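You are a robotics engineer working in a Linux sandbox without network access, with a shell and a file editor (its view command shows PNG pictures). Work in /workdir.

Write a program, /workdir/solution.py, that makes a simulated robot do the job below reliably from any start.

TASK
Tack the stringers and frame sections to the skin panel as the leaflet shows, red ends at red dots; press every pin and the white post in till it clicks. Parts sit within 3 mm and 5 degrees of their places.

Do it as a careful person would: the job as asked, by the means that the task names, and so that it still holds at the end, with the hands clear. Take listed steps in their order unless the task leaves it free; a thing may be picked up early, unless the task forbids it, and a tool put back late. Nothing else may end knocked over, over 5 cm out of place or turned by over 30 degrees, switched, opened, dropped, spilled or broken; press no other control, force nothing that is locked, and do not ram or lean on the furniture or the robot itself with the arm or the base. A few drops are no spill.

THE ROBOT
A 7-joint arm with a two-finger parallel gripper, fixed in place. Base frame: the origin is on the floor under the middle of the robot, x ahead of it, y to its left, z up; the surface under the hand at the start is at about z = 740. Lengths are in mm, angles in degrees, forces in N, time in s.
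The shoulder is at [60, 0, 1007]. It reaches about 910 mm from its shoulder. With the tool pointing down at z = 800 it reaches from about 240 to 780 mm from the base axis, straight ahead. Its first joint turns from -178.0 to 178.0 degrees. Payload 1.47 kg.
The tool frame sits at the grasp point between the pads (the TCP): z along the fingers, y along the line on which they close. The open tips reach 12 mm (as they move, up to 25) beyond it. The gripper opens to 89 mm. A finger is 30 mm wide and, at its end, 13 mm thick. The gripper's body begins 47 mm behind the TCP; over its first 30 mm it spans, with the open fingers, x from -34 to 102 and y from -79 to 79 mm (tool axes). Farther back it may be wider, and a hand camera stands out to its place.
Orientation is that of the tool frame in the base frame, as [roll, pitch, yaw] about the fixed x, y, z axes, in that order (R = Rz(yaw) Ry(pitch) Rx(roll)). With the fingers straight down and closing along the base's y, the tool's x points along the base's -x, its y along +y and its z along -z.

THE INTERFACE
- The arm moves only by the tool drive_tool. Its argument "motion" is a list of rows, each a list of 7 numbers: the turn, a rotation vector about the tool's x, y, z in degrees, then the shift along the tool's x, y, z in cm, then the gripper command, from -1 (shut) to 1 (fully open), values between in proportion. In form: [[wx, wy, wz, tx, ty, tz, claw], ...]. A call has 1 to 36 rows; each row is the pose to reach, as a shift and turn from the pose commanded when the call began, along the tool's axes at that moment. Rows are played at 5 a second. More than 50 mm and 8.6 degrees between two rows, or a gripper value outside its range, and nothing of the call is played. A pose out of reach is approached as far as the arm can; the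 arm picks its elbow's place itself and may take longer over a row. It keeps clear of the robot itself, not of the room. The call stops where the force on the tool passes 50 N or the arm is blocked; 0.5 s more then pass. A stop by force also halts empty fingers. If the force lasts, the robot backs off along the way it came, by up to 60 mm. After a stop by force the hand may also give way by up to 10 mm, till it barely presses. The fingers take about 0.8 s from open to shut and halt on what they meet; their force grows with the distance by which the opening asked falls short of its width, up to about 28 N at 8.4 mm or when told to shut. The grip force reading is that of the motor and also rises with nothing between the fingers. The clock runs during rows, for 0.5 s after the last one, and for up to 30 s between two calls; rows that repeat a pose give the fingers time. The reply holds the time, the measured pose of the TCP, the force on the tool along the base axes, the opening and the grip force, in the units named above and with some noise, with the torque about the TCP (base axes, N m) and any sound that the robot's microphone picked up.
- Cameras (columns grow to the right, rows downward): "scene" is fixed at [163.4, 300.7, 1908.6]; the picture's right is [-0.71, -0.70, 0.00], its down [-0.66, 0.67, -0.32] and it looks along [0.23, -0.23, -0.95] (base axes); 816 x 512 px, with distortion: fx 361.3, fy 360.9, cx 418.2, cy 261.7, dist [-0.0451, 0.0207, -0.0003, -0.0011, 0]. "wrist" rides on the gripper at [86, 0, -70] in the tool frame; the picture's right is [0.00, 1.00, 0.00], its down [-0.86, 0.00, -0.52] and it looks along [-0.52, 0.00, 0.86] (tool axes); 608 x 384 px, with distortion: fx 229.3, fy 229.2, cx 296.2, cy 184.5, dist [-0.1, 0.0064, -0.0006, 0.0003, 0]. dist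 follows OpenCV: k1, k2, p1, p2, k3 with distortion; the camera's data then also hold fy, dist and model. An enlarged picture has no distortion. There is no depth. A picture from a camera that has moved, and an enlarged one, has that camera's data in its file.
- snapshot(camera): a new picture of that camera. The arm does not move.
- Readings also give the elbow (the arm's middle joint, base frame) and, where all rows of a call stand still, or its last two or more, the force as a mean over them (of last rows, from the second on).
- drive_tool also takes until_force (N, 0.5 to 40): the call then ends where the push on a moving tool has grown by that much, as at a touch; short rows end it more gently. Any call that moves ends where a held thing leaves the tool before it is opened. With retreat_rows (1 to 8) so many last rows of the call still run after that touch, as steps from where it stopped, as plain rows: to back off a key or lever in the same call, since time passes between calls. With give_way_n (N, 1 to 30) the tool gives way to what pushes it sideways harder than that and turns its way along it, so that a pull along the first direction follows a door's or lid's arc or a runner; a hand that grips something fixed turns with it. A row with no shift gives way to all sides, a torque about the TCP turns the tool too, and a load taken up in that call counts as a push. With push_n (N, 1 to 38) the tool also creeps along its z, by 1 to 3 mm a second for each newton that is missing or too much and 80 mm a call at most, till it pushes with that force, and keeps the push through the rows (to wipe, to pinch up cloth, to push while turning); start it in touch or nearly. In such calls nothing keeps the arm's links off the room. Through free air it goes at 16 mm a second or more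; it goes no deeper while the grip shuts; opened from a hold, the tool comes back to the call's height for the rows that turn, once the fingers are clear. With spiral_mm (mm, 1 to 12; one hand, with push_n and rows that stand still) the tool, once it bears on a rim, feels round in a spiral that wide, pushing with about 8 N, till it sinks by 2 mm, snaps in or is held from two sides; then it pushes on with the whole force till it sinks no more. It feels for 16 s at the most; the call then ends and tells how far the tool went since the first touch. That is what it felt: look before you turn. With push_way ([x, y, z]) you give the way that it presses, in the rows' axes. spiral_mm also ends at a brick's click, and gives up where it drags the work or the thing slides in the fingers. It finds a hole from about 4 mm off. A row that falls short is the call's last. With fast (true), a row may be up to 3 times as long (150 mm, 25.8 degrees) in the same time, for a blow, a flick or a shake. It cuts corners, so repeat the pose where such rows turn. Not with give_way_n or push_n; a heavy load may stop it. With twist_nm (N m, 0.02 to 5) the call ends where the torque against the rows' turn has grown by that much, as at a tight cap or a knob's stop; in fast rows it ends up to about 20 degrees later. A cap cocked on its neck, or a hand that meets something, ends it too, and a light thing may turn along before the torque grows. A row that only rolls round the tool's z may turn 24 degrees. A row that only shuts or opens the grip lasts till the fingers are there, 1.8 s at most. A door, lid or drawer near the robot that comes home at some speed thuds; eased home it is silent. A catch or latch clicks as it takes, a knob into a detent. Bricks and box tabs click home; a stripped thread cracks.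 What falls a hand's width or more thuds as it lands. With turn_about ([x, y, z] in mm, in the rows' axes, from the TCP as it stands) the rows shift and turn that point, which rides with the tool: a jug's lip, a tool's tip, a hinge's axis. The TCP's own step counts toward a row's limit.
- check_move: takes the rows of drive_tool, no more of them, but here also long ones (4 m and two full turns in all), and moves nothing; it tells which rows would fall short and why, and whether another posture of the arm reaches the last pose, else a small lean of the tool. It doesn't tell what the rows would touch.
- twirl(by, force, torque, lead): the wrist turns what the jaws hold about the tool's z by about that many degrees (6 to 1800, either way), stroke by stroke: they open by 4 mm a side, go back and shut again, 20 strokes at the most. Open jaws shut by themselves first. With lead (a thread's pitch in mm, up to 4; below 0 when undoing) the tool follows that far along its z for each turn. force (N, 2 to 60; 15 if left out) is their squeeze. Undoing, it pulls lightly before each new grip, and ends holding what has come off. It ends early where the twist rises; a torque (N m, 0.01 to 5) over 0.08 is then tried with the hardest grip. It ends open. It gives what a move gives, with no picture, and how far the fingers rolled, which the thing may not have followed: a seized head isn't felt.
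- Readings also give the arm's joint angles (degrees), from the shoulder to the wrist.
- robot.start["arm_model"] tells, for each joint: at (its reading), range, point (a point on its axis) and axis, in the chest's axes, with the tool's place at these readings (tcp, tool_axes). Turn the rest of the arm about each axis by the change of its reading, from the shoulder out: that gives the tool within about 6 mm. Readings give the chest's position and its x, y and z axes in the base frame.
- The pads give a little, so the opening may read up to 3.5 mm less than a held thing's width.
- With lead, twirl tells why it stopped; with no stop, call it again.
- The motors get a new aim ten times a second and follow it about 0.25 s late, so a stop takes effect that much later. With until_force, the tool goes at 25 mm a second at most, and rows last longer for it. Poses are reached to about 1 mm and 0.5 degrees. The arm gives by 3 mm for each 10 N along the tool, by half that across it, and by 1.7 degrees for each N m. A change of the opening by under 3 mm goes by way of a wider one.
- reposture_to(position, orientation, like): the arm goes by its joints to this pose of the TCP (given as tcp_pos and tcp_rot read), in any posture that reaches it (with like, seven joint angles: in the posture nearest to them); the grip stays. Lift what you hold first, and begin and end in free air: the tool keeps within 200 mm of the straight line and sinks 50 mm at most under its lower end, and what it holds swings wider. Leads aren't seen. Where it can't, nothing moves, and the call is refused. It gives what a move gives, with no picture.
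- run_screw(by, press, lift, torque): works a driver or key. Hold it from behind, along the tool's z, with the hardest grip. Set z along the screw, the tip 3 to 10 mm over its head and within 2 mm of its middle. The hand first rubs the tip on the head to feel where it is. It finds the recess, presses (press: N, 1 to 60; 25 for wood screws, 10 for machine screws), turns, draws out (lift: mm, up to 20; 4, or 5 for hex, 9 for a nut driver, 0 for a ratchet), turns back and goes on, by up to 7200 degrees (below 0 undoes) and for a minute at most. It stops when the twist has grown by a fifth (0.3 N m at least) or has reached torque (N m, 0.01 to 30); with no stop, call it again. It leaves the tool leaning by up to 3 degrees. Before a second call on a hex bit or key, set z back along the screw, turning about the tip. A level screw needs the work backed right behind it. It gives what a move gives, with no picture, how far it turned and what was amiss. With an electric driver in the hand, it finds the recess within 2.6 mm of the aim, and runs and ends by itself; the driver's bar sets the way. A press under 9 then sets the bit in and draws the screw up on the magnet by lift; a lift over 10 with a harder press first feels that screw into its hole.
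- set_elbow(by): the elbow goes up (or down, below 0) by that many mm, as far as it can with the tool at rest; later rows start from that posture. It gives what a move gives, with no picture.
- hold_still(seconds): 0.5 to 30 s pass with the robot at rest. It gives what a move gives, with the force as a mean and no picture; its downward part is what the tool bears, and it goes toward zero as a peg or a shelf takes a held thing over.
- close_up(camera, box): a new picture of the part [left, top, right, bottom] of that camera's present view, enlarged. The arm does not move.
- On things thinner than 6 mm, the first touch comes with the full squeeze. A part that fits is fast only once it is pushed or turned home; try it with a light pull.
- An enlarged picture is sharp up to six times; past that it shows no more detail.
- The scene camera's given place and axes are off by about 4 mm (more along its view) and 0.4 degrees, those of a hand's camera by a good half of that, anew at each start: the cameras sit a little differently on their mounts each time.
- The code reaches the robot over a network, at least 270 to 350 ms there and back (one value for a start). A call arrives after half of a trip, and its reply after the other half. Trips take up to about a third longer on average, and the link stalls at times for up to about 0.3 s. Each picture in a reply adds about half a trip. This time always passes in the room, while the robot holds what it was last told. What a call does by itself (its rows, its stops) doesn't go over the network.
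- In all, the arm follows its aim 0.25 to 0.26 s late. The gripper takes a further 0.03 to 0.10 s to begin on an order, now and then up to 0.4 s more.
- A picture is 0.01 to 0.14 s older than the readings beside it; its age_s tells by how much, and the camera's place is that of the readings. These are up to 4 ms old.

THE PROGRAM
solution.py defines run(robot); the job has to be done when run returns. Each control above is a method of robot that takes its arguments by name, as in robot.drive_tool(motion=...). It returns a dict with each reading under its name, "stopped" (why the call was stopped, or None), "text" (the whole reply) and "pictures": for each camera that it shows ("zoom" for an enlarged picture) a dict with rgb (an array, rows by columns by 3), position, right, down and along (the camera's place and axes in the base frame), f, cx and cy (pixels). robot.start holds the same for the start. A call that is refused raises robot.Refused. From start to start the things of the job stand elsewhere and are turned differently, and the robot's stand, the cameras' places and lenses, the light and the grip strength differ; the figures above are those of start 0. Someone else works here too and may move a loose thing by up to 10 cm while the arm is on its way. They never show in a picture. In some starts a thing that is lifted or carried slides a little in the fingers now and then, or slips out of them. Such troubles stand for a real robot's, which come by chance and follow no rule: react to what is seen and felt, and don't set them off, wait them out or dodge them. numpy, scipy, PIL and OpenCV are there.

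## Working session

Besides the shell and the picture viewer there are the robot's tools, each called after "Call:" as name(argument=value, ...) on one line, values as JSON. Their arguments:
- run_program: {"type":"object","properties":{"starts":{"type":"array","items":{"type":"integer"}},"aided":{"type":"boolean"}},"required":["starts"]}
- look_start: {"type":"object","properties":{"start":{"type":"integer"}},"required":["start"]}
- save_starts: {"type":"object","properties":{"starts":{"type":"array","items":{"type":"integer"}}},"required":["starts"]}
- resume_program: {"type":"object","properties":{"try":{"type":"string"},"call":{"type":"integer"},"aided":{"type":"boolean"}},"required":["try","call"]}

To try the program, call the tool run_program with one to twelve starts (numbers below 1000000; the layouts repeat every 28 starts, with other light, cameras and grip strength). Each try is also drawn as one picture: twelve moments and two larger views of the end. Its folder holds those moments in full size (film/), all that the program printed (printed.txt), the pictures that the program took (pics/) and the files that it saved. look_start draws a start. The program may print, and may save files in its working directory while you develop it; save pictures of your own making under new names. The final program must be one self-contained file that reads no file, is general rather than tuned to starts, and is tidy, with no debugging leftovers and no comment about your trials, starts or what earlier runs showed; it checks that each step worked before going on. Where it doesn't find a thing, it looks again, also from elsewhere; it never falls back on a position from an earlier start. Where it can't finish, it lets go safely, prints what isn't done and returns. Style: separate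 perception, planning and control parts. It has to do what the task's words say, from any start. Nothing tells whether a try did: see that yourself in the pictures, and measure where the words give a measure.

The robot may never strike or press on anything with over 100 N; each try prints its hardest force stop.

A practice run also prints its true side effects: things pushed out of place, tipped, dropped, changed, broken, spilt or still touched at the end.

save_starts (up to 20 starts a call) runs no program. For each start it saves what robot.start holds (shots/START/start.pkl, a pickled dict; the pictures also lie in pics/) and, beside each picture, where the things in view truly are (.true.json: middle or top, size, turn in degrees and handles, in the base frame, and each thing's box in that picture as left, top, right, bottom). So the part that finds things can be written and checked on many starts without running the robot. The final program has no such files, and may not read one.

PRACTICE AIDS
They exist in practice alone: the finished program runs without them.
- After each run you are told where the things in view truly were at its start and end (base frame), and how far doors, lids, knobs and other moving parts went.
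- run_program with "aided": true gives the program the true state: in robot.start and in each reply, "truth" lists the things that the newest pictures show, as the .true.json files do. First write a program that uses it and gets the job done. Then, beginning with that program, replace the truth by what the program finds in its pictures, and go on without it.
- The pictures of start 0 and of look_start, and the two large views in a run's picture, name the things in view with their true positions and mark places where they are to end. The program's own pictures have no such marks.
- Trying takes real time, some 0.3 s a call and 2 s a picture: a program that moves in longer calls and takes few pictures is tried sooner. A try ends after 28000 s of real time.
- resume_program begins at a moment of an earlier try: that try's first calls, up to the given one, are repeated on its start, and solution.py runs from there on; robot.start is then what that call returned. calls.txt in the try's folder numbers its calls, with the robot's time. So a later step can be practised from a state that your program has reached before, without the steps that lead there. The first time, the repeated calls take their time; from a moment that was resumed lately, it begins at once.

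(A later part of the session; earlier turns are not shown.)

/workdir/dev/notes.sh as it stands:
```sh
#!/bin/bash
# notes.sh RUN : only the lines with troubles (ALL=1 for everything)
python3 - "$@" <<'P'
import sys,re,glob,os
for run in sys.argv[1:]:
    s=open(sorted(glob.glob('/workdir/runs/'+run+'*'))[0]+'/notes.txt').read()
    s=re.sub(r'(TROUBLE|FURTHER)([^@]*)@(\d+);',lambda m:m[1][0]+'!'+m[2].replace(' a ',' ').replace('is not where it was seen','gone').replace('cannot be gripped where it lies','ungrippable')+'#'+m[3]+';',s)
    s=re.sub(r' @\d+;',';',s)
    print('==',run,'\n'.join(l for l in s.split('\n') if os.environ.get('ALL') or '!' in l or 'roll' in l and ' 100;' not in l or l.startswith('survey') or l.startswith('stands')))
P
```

Call:
run_program(starts=[15,182,176,119,112,157,180,121,143,128,146,153], aided=true)

```text
start 15: the program ran to its end; ended at 1333 s after 773 calls; force stops 0; side effects: none; picture: runs/055_start15/film.png
truly, at the start (base frame, mm): stringer middle [451.0, 308.0, 751.0], turned 0.0 degrees; frame section middle [477.0, -171.0, 760.0], turned -93.0 degrees; stringer middle [451.0, 373.0, 751.0], turned 0.0 degrees; frame section middle [476.0, -239.0, 760.0], turned -90.0 degrees; gold tack pin middle [298.0, 561.0, 746.0], turned 86.0 degrees; gold tack pin middle [580.0, 537.0, 746.0], turned 24.0 degrees; gold tack pin middle [420.0, 454.0, 768.0], turned -90.0 degrees; gold tack pin middle [387.0, 550.0, 746.0], turned -117.0 degrees; gold tack pin middle [300.0, 426.0, 746.0], turned -121.0 degrees; gold tack pin middle [640.0, 489.0, 746.0], turned 24.0 degrees; black tack pin middle [292.0, -30.0, 756.0], turned 23.0 degrees; black tack pin middle [280.0, -87.0, 746.0], turned 167.0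 degrees; black tack pin middle [304.0, -264.0, 746.0], turned -53.0 degrees; black tack pin middle [317.0, -153.0, 746.0], turned -85.0 degrees; black tack pin middle [708.0, -222.0, 746.0], turned 5.0 degrees; black tack pin middle [616.0, -357.0, 746.0], turned -144.0 degrees
truly, at the end (base frame, mm): stringer middle [495.0, 68.0, 773.0], turned -90.0 degrees; frame section middle [441.0, 142.0, 782.0], turned -90.0 degrees; stringer middle [395.0, 68.0, 773.0], turned -90.0 degrees; frame section middle [441.0, 12.0, 782.0], turned -90.0 degrees; gold tack pin middle [391.0, 189.0, 775.0], turned 69.0 degrees; gold tack pin middle [491.0, -52.0, 775.0], turned 119.0 degrees; gold tack pin middle [391.0, -52.0, 775.0], turned 120.0 degrees; gold tack pin middle [491.0, 69.0, 775.0], turned 70.0 degrees; gold tack pin middle [491.0, 189.0, 775.0], turned 80.0 degrees; gold tack pin middle [391.0, 69.0, 775.0], turned 4.0 degrees; black tack pin middle [353.0, 4.0, 775.0], turned 94.0 degrees; black tack pin middle [441.0, 3.0, 775.0], turned 91.0 degrees; black tack pin middle [529.0, 134.0, 775.0], turned -149.0 degrees; black tack pin middle [529.0, 4.0, 775.0], turned -150.0 degrees; black tack pin middle [353.0, 134.0, 775.0], turned -176.0 degrees; black tack pin middle [441.0, 134.0, 775.0], turned -162.0 degrees
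All parts are set.
troubles 0
wall 1529 cpu 54 refused 0

start 182: the program ran to its end; ended at 1413 s after 799 calls; force stops 0; side effects: none; picture: runs/055_start182/film.png
truly, at the start (base frame, mm): stringer middle [451.0, 308.0, 751.0], turned 0.0 degrees; frame section middle [476.0, -167.0, 760.0], turned -90.0 degrees; stringer middle [451.0, 373.0, 751.0], turned 0.0 degrees; frame section middle [476.0, -239.0, 760.0], turned -90.0 degrees; gold tack pin middle [272.0, 521.0, 746.0], turned -125.0 degrees; gold tack pin middle [600.0, 508.0, 746.0], turned 125.0 degrees; gold tack pin middle [263.0, 401.0, 746.0], turned -110.0 degrees; gold tack pin middle [292.0, 449.0, 746.0], turned -52.0 degrees; gold tack pin middle [278.0, 244.0, 746.0], turned 146.0 degrees; gold tack pin middle [342.0, 558.0, 746.0], turned -175.0 degrees; black tack pin middle [264.0, -132.0, 746.0], turned -145.0 degrees; black tack pin middle [294.0, -71.0, 746.0], turned -158.0 degrees; black tack pin middle [393.0, -402.0, 746.0], turned 3.0 degrees; black tack pin middle [297.0, -415.0, 746.0], turned -109.0 degrees; black tack pin middle [522.0, -439.0, 746.0], turned -28.0 degrees; black tack pin middle [619.0, -383.0, 746.0], turned -57.0 degrees
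truly, at the end (base frame, mm): stringer middle [495.0, 69.0, 773.0], turned -90.0 degrees; frame section middle [441.0, 142.0, 782.0], turned -90.0 degrees; stringer middle [395.0, 68.0, 773.0], turned -90.0 degrees; frame section middle [441.0, 13.0, 782.0], turned -90.0 degrees; gold tack pin middle [491.0, 69.0, 775.0], turned 69.0 degrees; gold tack pin middle [391.0, -52.0, 775.0], turned 113.0 degrees; gold tack pin middle [491.0, 188.0, 775.0], turned 68.0 degrees; gold tack pin middle [491.0, -51.0, 775.0], turned 111.0 degrees; gold tack pin middle [391.0, 189.0, 775.0], turned 69.0 degrees; gold tack pin middle [391.0, 68.0, 775.0], turned 95.0 degrees; black tack pin middle [441.0, 3.0, 775.0], turned -142.0 degrees; black tack pin middle [353.0, 3.0, 775.0], turned -176.0 degrees; black tack pin middle [529.0, 3.0, 775.0], turned -173.0 degrees; black tack pin middle [441.0, 133.0, 775.0], turned 178.0 degrees; black tack pin middle [353.0, 134.0, 775.0], turned -171.0 degrees; black tack pin middle [529.0, 133.0, 775.0], turned -149.0 degrees
All parts are set.
troubles 0
wall 1636 cpu 76 refused 0

start 176: the program ran to its end; ended at 1310 s after 774 calls; force stops 0; side effects: none; picture: runs/055_start176/film.png
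truly, at the start (base frame, mm): stringer middle [486.0, 131.0, 751.0], turned 0.0 degrees; frame section middle [511.0, -344.0, 760.0], turned -90.0 degrees; stringer middle [486.0, 196.0, 751.0], turned 0.0 degrees; frame section middle [511.0, -416.0, 760.0], turned -90.0 degrees; gold tack pin middle [315.0, 289.0, 746.0], turned 140.0 degrees; gold tack pin middle [290.0, 247.0, 746.0], turned 28.0 degrees; gold tack pin middle [401.0, 329.0, 746.0], turned -49.0 degrees; gold tack pin middle [632.0, 275.0, 746.0], turned -64.0 degrees; gold tack pin middle [367.0, 358.0, 746.0], turned -90.0 degrees; gold tack pin middle [332.0, 341.0, 746.0], turned 52.0 degrees; black tack pin middle [682.0, -504.0, 746.0], turned -19.0 degrees; black tack pin middle [733.0, -411.0, 746.0], turned 149.0 degrees; black tack pin middle [306.0, -510.0, 746.0], turned 130.0 degrees; black tack pin middle [379.0, -607.0, 746.0], turned 162.0 degrees; black tack pin middle [345.0, -460.0, 746.0], turned -110.0 degrees; black tack pin middle [487.0, -591.0, 746.0], turned 94.0 degrees
truly, at the end (base frame, mm): stringer middle [531.0, -109.0, 773.0], turned -90.0 degrees; frame section middle [476.0, -34.0, 782.0], turned -90.0 degrees; stringer middle [431.0, -109.0, 773.0], turned -90.0 degrees; frame section middle [476.0, -165.0, 782.0], turned -90.0 degrees; gold tack pin middle [426.0, 12.0, 775.0], turned 50.0 degrees; gold tack pin middle [526.0, -228.0, 775.0], turned 111.0 degrees; gold tack pin middle [426.0, -228.0, 775.0], turned 111.0 degrees; gold tack pin middle [426.0, -108.0, 775.0], turned 120.0 degrees; gold tack pin middle [526.0, 12.0, 775.0], turned -155.0 degrees; gold tack pin middle [526.0, -108.0, 775.0], turned 125.0 degrees; black tack pin middle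 [476.0, -173.0, 775.0], turned 167.0 degrees; black tack pin middle [388.0, -173.0, 775.0], turned -143.0 degrees; black tack pin middle [388.0, -43.0, 775.0], turned -161.0 degrees; black tack pin middle [564.0, -43.0, 775.0], turned -136.0 degrees; black tack pin middle [476.0, -43.0, 775.0], turned -169.0 degrees; black tack pin middle [564.0, -173.0, 775.0], turned -149.0 degrees
All parts are set.
troubles 1
wall 1507 cpu 40 refused 0

start 119: the program ran to its end; ended at 1348 s after 823 calls; force stops 0; side effects: none; picture: runs/055_start119/film.png
truly, at the start (base frame, mm): stringer middle [486.0, 273.0, 751.0], turned 0.0 degrees; frame section middle [511.0, -203.0, 760.0], turned -90.0 degrees; stringer middle [474.0, 342.0, 751.0], turned 0.0 degrees; frame section middle [511.0, -275.0, 760.0], turned -90.0 degrees; gold tack pin middle [328.0, 155.0, 756.0], turned -63.0 degrees; gold tack pin middle [366.0, 515.0, 746.0], turned -88.0 degrees; gold tack pin middle [721.0, 354.0, 746.0], turned -79.0 degrees; gold tack pin middle [308.0, 482.0, 746.0], turned -127.0 degrees; gold tack pin middle [663.0, 414.0, 746.0], turned 47.0 degrees; gold tack pin middle [546.0, 557.0, 746.0], turned -103.0 degrees; black tack pin middle [485.0, -444.0, 746.0], turned 19.0 degrees; black tack pin middle [651.0, -130.0, 746.0], turned 163.0 degrees; black tack pin middle [316.0, -211.0, 746.0], turned 156.0 degrees; black tack pin middle [461.0, -480.0, 746.0], turned 147.0 degrees; black tack pin middle [673.0, -155.0, 746.0], turned -159.0 degrees; black tack pin middle [295.0, -336.0, 746.0], turned -47.0 degrees
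truly, at the end (base frame, mm): stringer middle [531.0, 33.0, 773.0], turned -90.0 degrees; frame section middle [477.0, 107.0, 782.0], turned -90.0 degrees; stringer middle [431.0, 33.0, 773.0], turned -90.0 degrees; frame section middle [476.0, -23.0, 782.0], turned -90.0 degrees; gold tack pin middle [426.0, 33.0, 775.0], turned -84.0 degrees; gold tack pin middle [526.0, -87.0, 775.0], turned 108.0 degrees; gold tack pin middle [426.0, 153.0, 775.0], turned 68.0 degrees; gold tack pin middle [526.0, 153.0, 775.0], turned 68.0 degrees; gold tack pin middle [426.0, -87.0, 775.0], turned 112.0 degrees; gold tack pin middle [526.0, 33.0, 775.0], turned 86.0 degrees; black tack pin middle [388.0, 98.0, 775.0], turned -75.0 degrees; black tack pin middle [476.0, -32.0, 775.0], turned -147.0 degrees; black tack pin middle [564.0, 98.0, 775.0], turned -150.0 degrees; black tack pin middle [476.0, 98.0, 775.0], turned -175.0 degrees; black tack pin middle [388.0, -32.0, 775.0], turned 95.0 degrees; black tack pin middle [564.0, -32.0, 775.0], turned -166.0 degrees
All parts are set.
troubles 5
wall 1590 cpu 46 refused 0

start 112: the program ran to its end; ended at 1448 s after 824 calls; force stops 0; side effects: none; picture: runs/055_start112/film.png
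truly, at the start (base frame, mm): stringer middle [451.0, 167.0, 751.0], turned 0.0 degrees; frame section middle [476.0, -309.0, 760.0], turned -90.0 degrees; stringer middle [449.0, 230.0, 751.0], turned 1.0 degrees; frame section middle [476.0, -381.0, 760.0], turned -90.0 degrees; gold tack pin middle [277.0, 263.0, 746.0], turned 118.0 degrees; gold tack pin middle [353.0, 345.0, 746.0], turned 118.0 degrees; gold tack pin middle [303.0, 376.0, 746.0], turned 17.0 degrees; gold tack pin middle [393.0, 411.0, 746.0], turned 22.0 degrees; gold tack pin middle [574.0, 378.0, 746.0], turned -160.0 degrees; gold tack pin middle [262.0, 351.0, 746.0], turned -132.0 degrees; black tack pin middle [375.0, -495.0, 746.0], turned 63.0 degrees; black tack pin middle [281.0, -264.0, 746.0], turned -137.0 degrees; black tack pin middle [692.0, -465.0, 746.0], turned 128.0 degrees; black tack pin middle [666.0, -324.0, 746.0], turned 35.0 degrees; black tack pin middle [666.0, -530.0, 746.0], turned 47.0 degrees; black tack pin middle [408.0, -593.0, 746.0], turned 164.0 degrees
truly, at the end (base frame, mm): stringer middle [495.0, -73.0, 773.0], turned -90.0 degrees; frame section middle [441.0, 1.0, 782.0], turned -90.0 degrees; stringer middle [395.0, -73.0, 773.0], turned -90.0 degrees; frame section middle [441.0, -129.0, 782.0], turned -90.0 degrees; gold tack pin middle [491.0, -193.0, 775.0], turned 99.0 degrees; gold tack pin middle [391.0, -193.0, 775.0], turned 96.0 degrees; gold tack pin middle [391.0, 47.0, 775.0], turned 52.0 degrees; gold tack pin middle [491.0, -73.0, 775.0], turned 102.0 degrees; gold tack pin middle [391.0, -73.0, 775.0], turned 176.0 degrees; gold tack pin middle [491.0, 47.0, 775.0], turned 71.0 degrees; black tack pin middle [441.0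, -138.0, 775.0], turned -61.0 degrees; black tack pin middle [441.0, -8.0, 775.0], turned 170.0 degrees; black tack pin middle [353.0, -138.0, 775.0], turned -143.0 degrees; black tack pin middle [353.0, -8.0, 775.0], turned -139.0 degrees; black tack pin middle [529.0, -138.0, 775.0], turned 163.0 degrees; black tack pin middle [529.0, -8.0, 775.0], turned -152.0 degrees
All parts are set.
troubles 1
wall 1653 cpu 41 refused 0

start 157: the program ran to its end; ended at 1454 s after 852 calls; force stops 0; side effects: none; picture: runs/055_start157/film.png
truly, at the start (base frame, mm): stringer middle [486.0, 343.0, 751.0], turned 0.0 degrees; frame section middle [511.0, -132.0, 760.0], turned -90.0 degrees; stringer middle [486.0, 408.0, 751.0], turned 0.0 degrees; frame section middle [511.0, -204.0, 760.0], turned -90.0 degrees; gold tack pin middle [332.0, 271.0, 746.0], turned -5.0 degrees; gold tack pin middle [373.0, 614.0, 746.0], turned 99.0 degrees; gold tack pin middle [305.0, 292.0, 746.0], turned 135.0 degrees; gold tack pin middle [289.0, 371.0, 746.0], turned -21.0 degrees; gold tack pin middle [363.0, 555.0, 746.0], turned -139.0 degrees; gold tack pin middle [682.0, 489.0, 746.0], turned 176.0 degrees; black tack pin middle [320.0, -317.0, 746.0], turned -42.0 degrees; black tack pin middle [286.0, -120.0, 746.0], turned 10.0 degrees; black tack pin middle [515.0, -400.0, 746.0], turned 124.0 degrees; black tack pin middle [626.0, -259.0, 746.0], turned 133.0 degrees; black tack pin middle [618.0, -370.0, 746.0], turned -54.0 degrees; black tack pin middle [667.0, -116.0, 746.0], turned 140.0 degrees
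truly, at the end (base frame, mm): stringer middle [531.0, 104.0, 773.0], turned -90.0 degrees; frame section middle [476.0, 178.0, 782.0], turned -90.0 degrees; stringer middle [431.0, 103.0, 773.0], turned -90.0 degrees; frame section middle [477.0, 48.0, 782.0], turned -90.0 degrees; gold tack pin middle [426.0, -16.0, 775.0], turned 71.0 degrees; gold tack pin middle [526.0, 104.0, 775.0], turned 26.0 degrees; gold tack pin middle [426.0, 104.0, 775.0], turned 6.0 degrees; gold tack pin middle [526.0, 224.0, 775.0], turned 118.0 degrees; gold tack pin middle [526.0, -16.0, 775.0], turned 124.0 degrees; gold tack pin middle [426.0, 224.0, 775.0], turned -146.0 degrees; black tack pin middle [476.0, 169.0, 775.0], turned -157.0 degrees; black tack pin middle [564.0, 39.0, 775.0], turned -137.0 degrees; black tack pin middle [388.0, 169.0, 775.0], turned -161.0 degrees; black tack pin middle [388.0, 39.0, 775.0], turned -154.0 degrees; black tack pin middle [564.0, 169.0, 775.0], turned -150.0 degrees; black tack pin middle [476.0, 39.0, 775.0], turned 155.0 degrees
All parts are set.
troubles 1
wall 1666 cpu 41 refused 0

start 180: the program ran to its end; ended at 1381 s after 790 calls; force stops 0; side effects: none; picture: runs/055_start180/film.png
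truly, at the start (base frame, mm): stringer middle [551.0, 310.0, 751.0], turned 0.0 degrees; frame section middle [547.0, -167.0, 760.0], turned -90.0 degrees; stringer middle [522.0, 373.0, 751.0], turned 0.0 degrees; frame section middle [547.0, -239.0, 760.0], turned -90.0 degrees; gold tack pin middle [721.0, 527.0, 746.0], turned 179.0 degrees; gold tack pin middle [390.0, 550.0, 746.0], turned -108.0 degrees; gold tack pin middle [369.0, 473.0, 746.0], turned -51.0 degrees; gold tack pin middle [331.0, 171.0, 746.0], turned 138.0 degrees; gold tack pin middle [790.0, 432.0, 746.0], turned -58.0 degrees; gold tack pin middle [676.0, 471.0, 746.0], turned -15.0 degrees; black tack pin middle [456.0, -288.0, 746.0], turned -85.0 degrees; black tack pin middle [753.0, -207.0, 746.0], turned -92.0 degrees; black tack pin middle [323.0, 14.0, 746.0], turned -135.0 degrees; black tack pin middle [376.0, -129.0, 746.0], turned -8.0 degrees; black tack pin middle [655.0, -385.0, 746.0], turned 166.0 degrees; black tack pin middle [386.0, -399.0, 746.0], turned 84.0 degrees
truly, at the end (base frame, mm): stringer middle [566.0, 69.0, 773.0], turned -90.0 degrees; frame section middle [511.0, 142.0, 782.0], turned -90.0 degrees; stringer middle [466.0, 68.0, 773.0], turned -90.0 degrees; frame section middle [512.0, 12.0, 782.0], turned -90.0 degrees; gold tack pin middle [462.0, -51.0, 775.0], turned 155.0 degrees; gold tack pin middle [562.0, 189.0, 775.0], turned 70.0 degrees; gold tack pin middle [462.0, 69.0, 775.0], turned 71.0 degrees; gold tack pin middle [462.0, 189.0, 775.0], turned 84.0 degrees; gold tack pin middle [561.0, -51.0, 775.0], turned 110.0 degrees; gold tack pin middle [562.0, 69.0, 775.0], turned 71.0 degrees; black tack pin middle [424.0, 4.0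, 775.0], turned 65.0 degrees; black tack pin middle [599.0, 4.0, 775.0], turned -163.0 degrees; black tack pin middle [512.0, 3.0, 775.0], turned -145.0 degrees; black tack pin middle [423.0, 133.0, 775.0], turned -167.0 degrees; black tack pin middle [512.0, 133.0, 775.0], turned -160.0 degrees; black tack pin middle [599.0, 133.0, 775.0], turned -148.0 degrees
All parts are set.
troubles 1
wall 1626 cpu 42 refused 1

start 121: the program ran to its end; ended at 1280 s after 730 calls; force stops 0; side effects: none; picture: runs/055_start121/film.png
truly, at the start (base frame, mm): stringer middle [463.0, 93.0, 751.0], turned 0.0 degrees; frame section middle [476.0, -380.0, 760.0], turned -90.0 degrees; stringer middle [451.0, 161.0, 751.0], turned 0.0 degrees; frame section middle [476.0, -452.0, 760.0], turned -90.0 degrees; gold tack pin middle [351.0, 334.0, 746.0], turned 85.0 degrees; gold tack pin middle [429.0, 369.0, 746.0], turned -64.0 degrees; gold tack pin middle [705.0, 327.0, 746.0], turned -143.0 degrees; gold tack pin middle [674.0, 284.0, 746.0], turned -120.0 degrees; gold tack pin middle [287.0, 43.0, 746.0], turned -7.0 degrees; gold tack pin middle [694.0, 253.0, 746.0], turned -15.0 degrees; black tack pin middle [656.0, -430.0, 746.0], turned 149.0 degrees; black tack pin middle [280.0, -542.0, 746.0], turned 147.0 degrees; black tack pin middle [283.0, -463.0, 746.0], turned 82.0 degrees; black tack pin middle [627.0, -330.0, 746.0], turned -71.0 degrees; black tack pin middle [578.0, -560.0, 746.0], turned -100.0 degrees; black tack pin middle [397.0, -595.0, 746.0], turned -49.0 degrees
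truly, at the end (base frame, mm): stringer middle [495.0, -144.0, 773.0], turned -90.0 degrees; frame section middle [441.0, -70.0, 782.0], turned -90.0 degrees; stringer middle [395.0, -144.0, 773.0], turned -90.0 degrees; frame section middle [441.0, -200.0, 782.0], turned -90.0 degrees; gold tack pin middle [491.0, -24.0, 775.0], turned 118.0 degrees; gold tack pin middle [391.0, -144.0, 775.0], turned 121.0 degrees; gold tack pin middle [391.0, -24.0, 775.0], turned 131.0 degrees; gold tack pin middle [491.0, -144.0, 775.0], turned 125.0 degrees; gold tack pin middle [391.0, -264.0, 775.0], turned 144.0 degrees; gold tack pin middle [491.0, -264.0, 775.0], turned 96.0 degrees; black tack pin middle [353.0, -209.0, 775.0], turned -160.0 degrees; black tack pin middle [529.0, -209.0, 775.0], turned 165.0 degrees; black tack pin middle [529.0, -79.0, 775.0], turned -148.0 degrees; black tack pin middle [441.0, -79.0, 775.0], turned -158.0 degrees; black tack pin middle [441.0, -209.0, 775.0], turned -175.0 degrees; black tack pin middle [353.0, -79.0, 775.0], turned 152.0 degrees
All parts are set.
troubles 0
wall 1434 cpu 38 refused 0

start 143: the program ran to its end; ended at 1320 s after 748 calls; force stops 0; side effects: none; picture: runs/055_start143/film.png
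truly, at the start (base frame, mm): stringer middle [451.0, 308.0, 751.0], turned 0.0 degrees; frame section middle [476.0, -167.0, 760.0], turned -90.0 degrees; stringer middle [451.0, 373.0, 751.0], turned 0.0 degrees; frame section middle [476.0, -239.0, 760.0], turned -90.0 degrees; gold tack pin middle [670.0, 337.0, 746.0], turned -104.0 degrees; gold tack pin middle [329.0, 549.0, 746.0], turned -29.0 degrees; gold tack pin middle [663.0, 432.0, 746.0], turned 17.0 degrees; gold tack pin middle [270.0, 432.0, 746.0], turned -169.0 degrees; gold tack pin middle [503.0, 556.0, 746.0], turned 87.0 degrees; gold tack pin middle [619.0, 456.0, 746.0], turned -41.0 degrees; black tack pin middle [295.0, -137.0, 746.0], turned 163.0 degrees; black tack pin middle [383.0, -412.0, 746.0], turned 149.0 degrees; black tack pin middle [262.0, -218.0, 746.0], turned -68.0 degrees; black tack pin middle [305.0, -281.0, 746.0], turned 148.0 degrees; black tack pin middle [317.0, -389.0, 746.0], turned 85.0 degrees; black tack pin middle [677.0, -320.0, 746.0], turned -39.0 degrees
truly, at the end (base frame, mm): stringer middle [495.0, 68.0, 773.0], turned -90.0 degrees; frame section middle [441.0, 142.0, 782.0], turned -90.0 degrees; stringer middle [395.0, 69.0, 773.0], turned -90.0 degrees; frame section middle [441.0, 12.0, 782.0], turned -90.0 degrees; gold tack pin middle [491.0, 69.0, 775.0], turned 71.0 degrees; gold tack pin middle [391.0, 189.0, 775.0], turned 62.0 degrees; gold tack pin middle [391.0, -52.0, 775.0], turned 144.0 degrees; gold tack pin middle [491.0, 188.0, 775.0], turned 80.0 degrees; gold tack pin middle [391.0, 68.0, 775.0], turned 95.0 degrees; gold tack pin middle [491.0, -51.0, 775.0], turned 112.0 degrees; black tack pin middle [353.0, 3.0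, 775.0], turned -173.0 degrees; black tack pin middle [441.0, 133.0, 775.0], turned -164.0 degrees; black tack pin middle [441.0, 3.0, 775.0], turned -158.0 degrees; black tack pin middle [529.0, 4.0, 775.0], turned -148.0 degrees; black tack pin middle [529.0, 134.0, 775.0], turned -149.0 degrees; black tack pin middle [353.0, 133.0, 775.0], turned -158.0 degrees
All parts are set.
troubles 1
wall 1517 cpu 39 refused 1

start 128: the program ran to its end; ended at 1341 s after 796 calls; force stops 0; side effects: none; picture: runs/055_start128/film.png
truly, at the start (base frame, mm): stringer middle [251.0, 487.0, 751.0], turned 45.0 degrees; frame section middle [605.0, 168.0, 760.0], turned -45.0 degrees; stringer middle [205.0, 533.0, 751.0], turned 45.0 degrees; frame section middle [656.0, 117.0, 760.0], turned -45.0 degrees; gold tack pin middle [151.0, 321.0, 746.0], turned 40.0 degrees; gold tack pin middle [403.0, 634.0, 746.0], turned -161.0 degrees; gold tack pin middle [359.0, 677.0, 746.0], turned 178.0 degrees; gold tack pin middle [322.0, 732.0, 746.0], turned 11.0 degrees; gold tack pin middle [185.0, 753.0, 746.0], turned 117.0 degrees; gold tack pin middle [31.0, 472.0, 746.0], turned -164.0 degrees; black tack pin middle [574.0, -25.0, 746.0], turned -173.0 degrees; black tack pin middle [827.0, 196.0, 746.0], turned -28.0 degrees; black tack pin middle [600.0, -100.0, 746.0], turned 136.0 degrees; black tack pin middle [708.0, -77.0, 746.0], turned -122.0 degrees; black tack pin middle [638.0, 301.0, 746.0], turned -95.0 degrees; black tack pin middle [484.0, 57.0, 746.0], turned 139.0 degrees
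truly, at the end (base frame, mm): stringer middle [451.0, 349.0, 773.0], turned -45.0 degrees; frame section middle [361.0, 363.0, 782.0], turned -45.0 degrees; stringer middle [380.0, 278.0, 773.0], turned -45.0 degrees; frame section middle [453.0, 271.0, 782.0], turned -45.0 degrees; gold tack pin middle [448.0, 346.0, 775.0], turned 155.0 degrees; gold tack pin middle [463.0, 190.0, 775.0], turned 170.0 degrees; gold tack pin middle [533.0, 261.0, 775.0], turned 141.0 degrees; gold tack pin middle [363.0, 430.0, 775.0], turned 113.0 degrees; gold tack pin middle [378.0, 275.0, 775.0], turned 154.0 degrees; gold tack pin middle [293.0, 360.0, 775.0], turned 102.0 degrees; black tack pin middle [367.0, 357.0, 775.0], turned -159.0 degrees; black tack pin middle [429.0, 418.0, 775.0], turned -106.0 degrees; black tack pin middle [459.0, 265.0, 775.0], turned -108.0 degrees; black tack pin middle [305.0, 294.0, 775.0], turned -132.0 degrees; black tack pin middle [397.0, 202.0, 775.0], turned 167.0 degrees; black tack pin middle [521.0, 326.0, 775.0], turned -84.0 degrees
All parts are set.
troubles 0
wall 1576 cpu 39 refused 0

start 146: the program ran to its end; ended at 1385 s after 817 calls; force stops 0; side effects: none; picture: runs/055_start146/film.png
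truly, at the start (base frame, mm): stringer middle [251.0, 487.0, 751.0], turned 45.0 degrees; frame section middle [605.0, 168.0, 760.0], turned -45.0 degrees; stringer middle [205.0, 533.0, 751.0], turned 45.0 degrees; frame section middle [656.0, 117.0, 760.0], turned -45.0 degrees; gold tack pin middle [46.0, 537.0, 746.0], turned 172.0 degrees; gold tack pin middle [195.0, 772.0, 746.0], turned 180.0 degrees; gold tack pin middle [278.0, 749.0, 746.0], turned -143.0 degrees; gold tack pin middle [156.0, 597.0, 768.0], turned -45.0 degrees; gold tack pin middle [15.0, 620.0, 746.0], turned 58.0 degrees; black tack pin middle [427.0, 86.0, 746.0], turned -140.0 degrees; black tack pin middle [913.0, 161.0, 746.0], turned -108.0 degrees; black tack pin middle [657.0, -106.0, 746.0], turned -156.0 degrees; black tack pin middle [324.0, 146.0, 746.0], turned -101.0 degrees; black tack pin middle [728.0, -68.0, 746.0], turned 80.0 degrees; black tack pin middle [710.0, 299.0, 746.0], turned -88.0 degrees; white cable post middle [444.0, 22.0, 749.0], turned 69.0 degrees
truly, at the end (base frame, mm): stringer middle [452.0, 349.0, 773.0], turned -45.0 degrees; frame section middle [361.0, 363.0, 782.0], turned -45.0 degrees; stringer middle [381.0, 278.0, 773.0], turned -45.0 degrees; frame section middle [453.0, 271.0, 782.0], turned -45.0 degrees; gold tack pin middle [293.0, 360.0, 775.0], turned 160.0 degrees; gold tack pin middle [448.0, 346.0, 775.0], turned -163.0 degrees; gold tack pin middle [533.0, 261.0, 775.0], turned 143.0 degrees; gold tack pin middle [463.0, 190.0, 775.0], turned -160.0 degrees; gold tack pin middle [363.0, 430.0, 775.0], turned 139.0 degrees; gold tack pin middle [378.0, 275.0, 775.0], turned 153.0 degrees; black tack pin middle [397.0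, 202.0, 775.0], turned 174.0 degrees; black tack pin middle [367.0, 356.0, 775.0], turned -104.0 degrees; black tack pin middle [429.0, 419.0, 775.0], turned -106.0 degrees; black tack pin middle [459.0, 265.0, 775.0], turned -170.0 degrees; black tack pin middle [521.0, 327.0, 775.0], turned -60.0 degrees; black tack pin middle [305.0, 294.0, 775.0], turned -117.0 degrees
All parts are set.
troubles 1
wall 1588 cpu 42 refused 0

start 153: the program ran to its end; ended at 1259 s after 711 calls; force stops 0; side effects: none; picture: runs/055_start153/film.png
truly, at the start (base frame, mm): stringer middle [451.0, 308.0, 751.0], turned 0.0 degrees; frame section middle [476.0, -167.0, 760.0], turned -90.0 degrees; stringer middle [451.0, 373.0, 751.0], turned 0.0 degrees; frame section middle [476.0, -239.0, 760.0], turned -90.0 degrees; gold tack pin middle [359.0, 512.0, 746.0], turned 114.0 degrees; gold tack pin middle [251.0, 425.0, 746.0], turned 63.0 degrees; gold tack pin middle [283.0, 490.0, 746.0], turned 12.0 degrees; gold tack pin middle [734.0, 398.0, 746.0], turned -61.0 degrees; gold tack pin middle [662.0, 416.0, 746.0], turned -100.0 degrees; gold tack pin middle [542.0, 545.0, 746.0], turned -85.0 degrees; black tack pin middle [320.0, -420.0, 746.0], turned 149.0 degrees; black tack pin middle [641.0, -411.0, 746.0], turned 25.0 degrees; black tack pin middle [698.0, -290.0, 746.0], turned 145.0 degrees; black tack pin middle [394.0, -386.0, 746.0], turned 135.0 degrees; black tack pin middle [459.0, -394.0, 746.0], turned 50.0 degrees; black tack pin middle [641.0, -346.0, 746.0], turned -113.0 degrees
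truly, at the end (base frame, mm): stringer middle [495.0, 68.0, 773.0], turned -90.0 degrees; frame section middle [441.0, 142.0, 782.0], turned -90.0 degrees; stringer middle [395.0, 68.0, 773.0], turned -90.0 degrees; frame section middle [441.0, 12.0, 782.0], turned -90.0 degrees; gold tack pin middle [391.0, -52.0, 775.0], turned 88.0 degrees; gold tack pin middle [491.0, 188.0, 775.0], turned 79.0 degrees; gold tack pin middle [391.0, 189.0, 775.0], turned 69.0 degrees; gold tack pin middle [391.0, 69.0, 775.0], turned 52.0 degrees; gold tack pin middle [491.0, 68.0, 775.0], turned 61.0 degrees; gold tack pin middle [491.0, -52.0, 775.0], turned 122.0 degrees; black tack pin middle [441.0, 133.0, 775.0], turned -159.0 degrees; black tack pin middle [353.0, 4.0, 775.0], turned -133.0 degrees; black tack pin middle [441.0, 3.0, 775.0], turned -141.0 degrees; black tack pin middle [529.0, 133.0, 775.0], turned -151.0 degrees; black tack pin middle [529.0, 3.0, 775.0], turned -131.0 degrees; black tack pin middle [353.0, 134.0, 775.0], turned -171.0 degrees
All parts are set.
troubles 0
wall 1432 cpu 34 refused 0
```

```bash
cd /workdir; cp -r src /tmp/src_2205; cp -r src dev/src_2205; dev/notes.sh $(ls runs | grep ^055) | cut -c1-230; for r in $(ls runs | grep ^055); do ALL=1 dev/notes.sh $r | grep -E '^white' | tail -1| grep -o 'press.*'; done | tr '\n' ' '
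```

```text
== 055_start112 survey s2 g6 f2 b6 w1; 
black -66 -422 -16 73 S 0.9 0.8 19; T! black pin gone #639; 
== 055_start119 survey s2 g6 f2 b6 w1; 
gold  187 380 -16 86 S 0.2 1.2 26; grip 14.0; T! move was stopped: the held thing left the tool; the commanded pose is now the measured one #294; F! gold pin has left the fingers #296; 
black -181 -370 -16 70 D 0.0 0.6 26; grip 14.8; T! move was stopped: the held thing left the tool; the commanded pose is now the measured one #408; F! black pin has left the fingers #410; 
black 8 -478 -16 75 S 0.0 0.4 26; grip 0.0; T! black pin was not gripped #530; 
black 196 -188 -16 58 S 0.6 0.7 26; grip 11.6; T! move was stopped: the held thing left the tool; the commanded pose is now the measured one #659; F! black pin has left the fingers #661; 
black 174 -164 -16 77 D 0.0 0.4 26; grip 14.0; T! black pin has left the fingers #684; 
== 055_start121 survey s2 g6 f2 b6 w1; 
== 055_start128 survey s2 g6 f2 b6 w1; 
== 055_start143 survey s2 g6 f2 b6 w1; 
gold  -21 285 -16 90 D 0.3 1.0 26; grip 13.4; T! gold pin has left the fingers #285; 
== 055_start146 survey s2 g6 f2 b7 w1; 
gold  214 405 -16 89 S 0.4 0.3 26; grip 0.0; T! gold pin was not gripped #238; 
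== 055_start15 survey s2 g6 f2 b7 w1; 
== 055_start153 survey s2 g6 f2 b6 w1; 
== 055_start157 survey s2 g6 f2 b6 w1; 
gold  206 385 -16 84 S 0.4 0.4 26; grip 0.1; T! gold pin was not gripped #292; 
== 055_start176 survey s2 g6 f2 b6 w1; 
gold  -81 481 -16 89 D 0.0 1.4 26; grip 14.1; T! gold pin has left the fingers #339; 
== 055_start180 survey s2 g6 f2 b6 w1; 
frame 35 -317 -22 roll 0.0 pitch 0.0 100; grip 9.2; T! frame section has left the fingers #385; 
survey s0 g0 f0 b0 w1; 
survey s0 g0 f0 b1 w1; 
== 055_start182 survey s2 g5 f2 b6 w2; 
press -1.8 snap; press -1.2 snap; press -2.2 snap; press -1.8 snap; press -1.5 snap; press -1.8 snap; press -1.5 snap; press -1.8 snap; press -2.2 snap; press -1.6 snap; press -1.4 snap; press -1.8 snap; 
```

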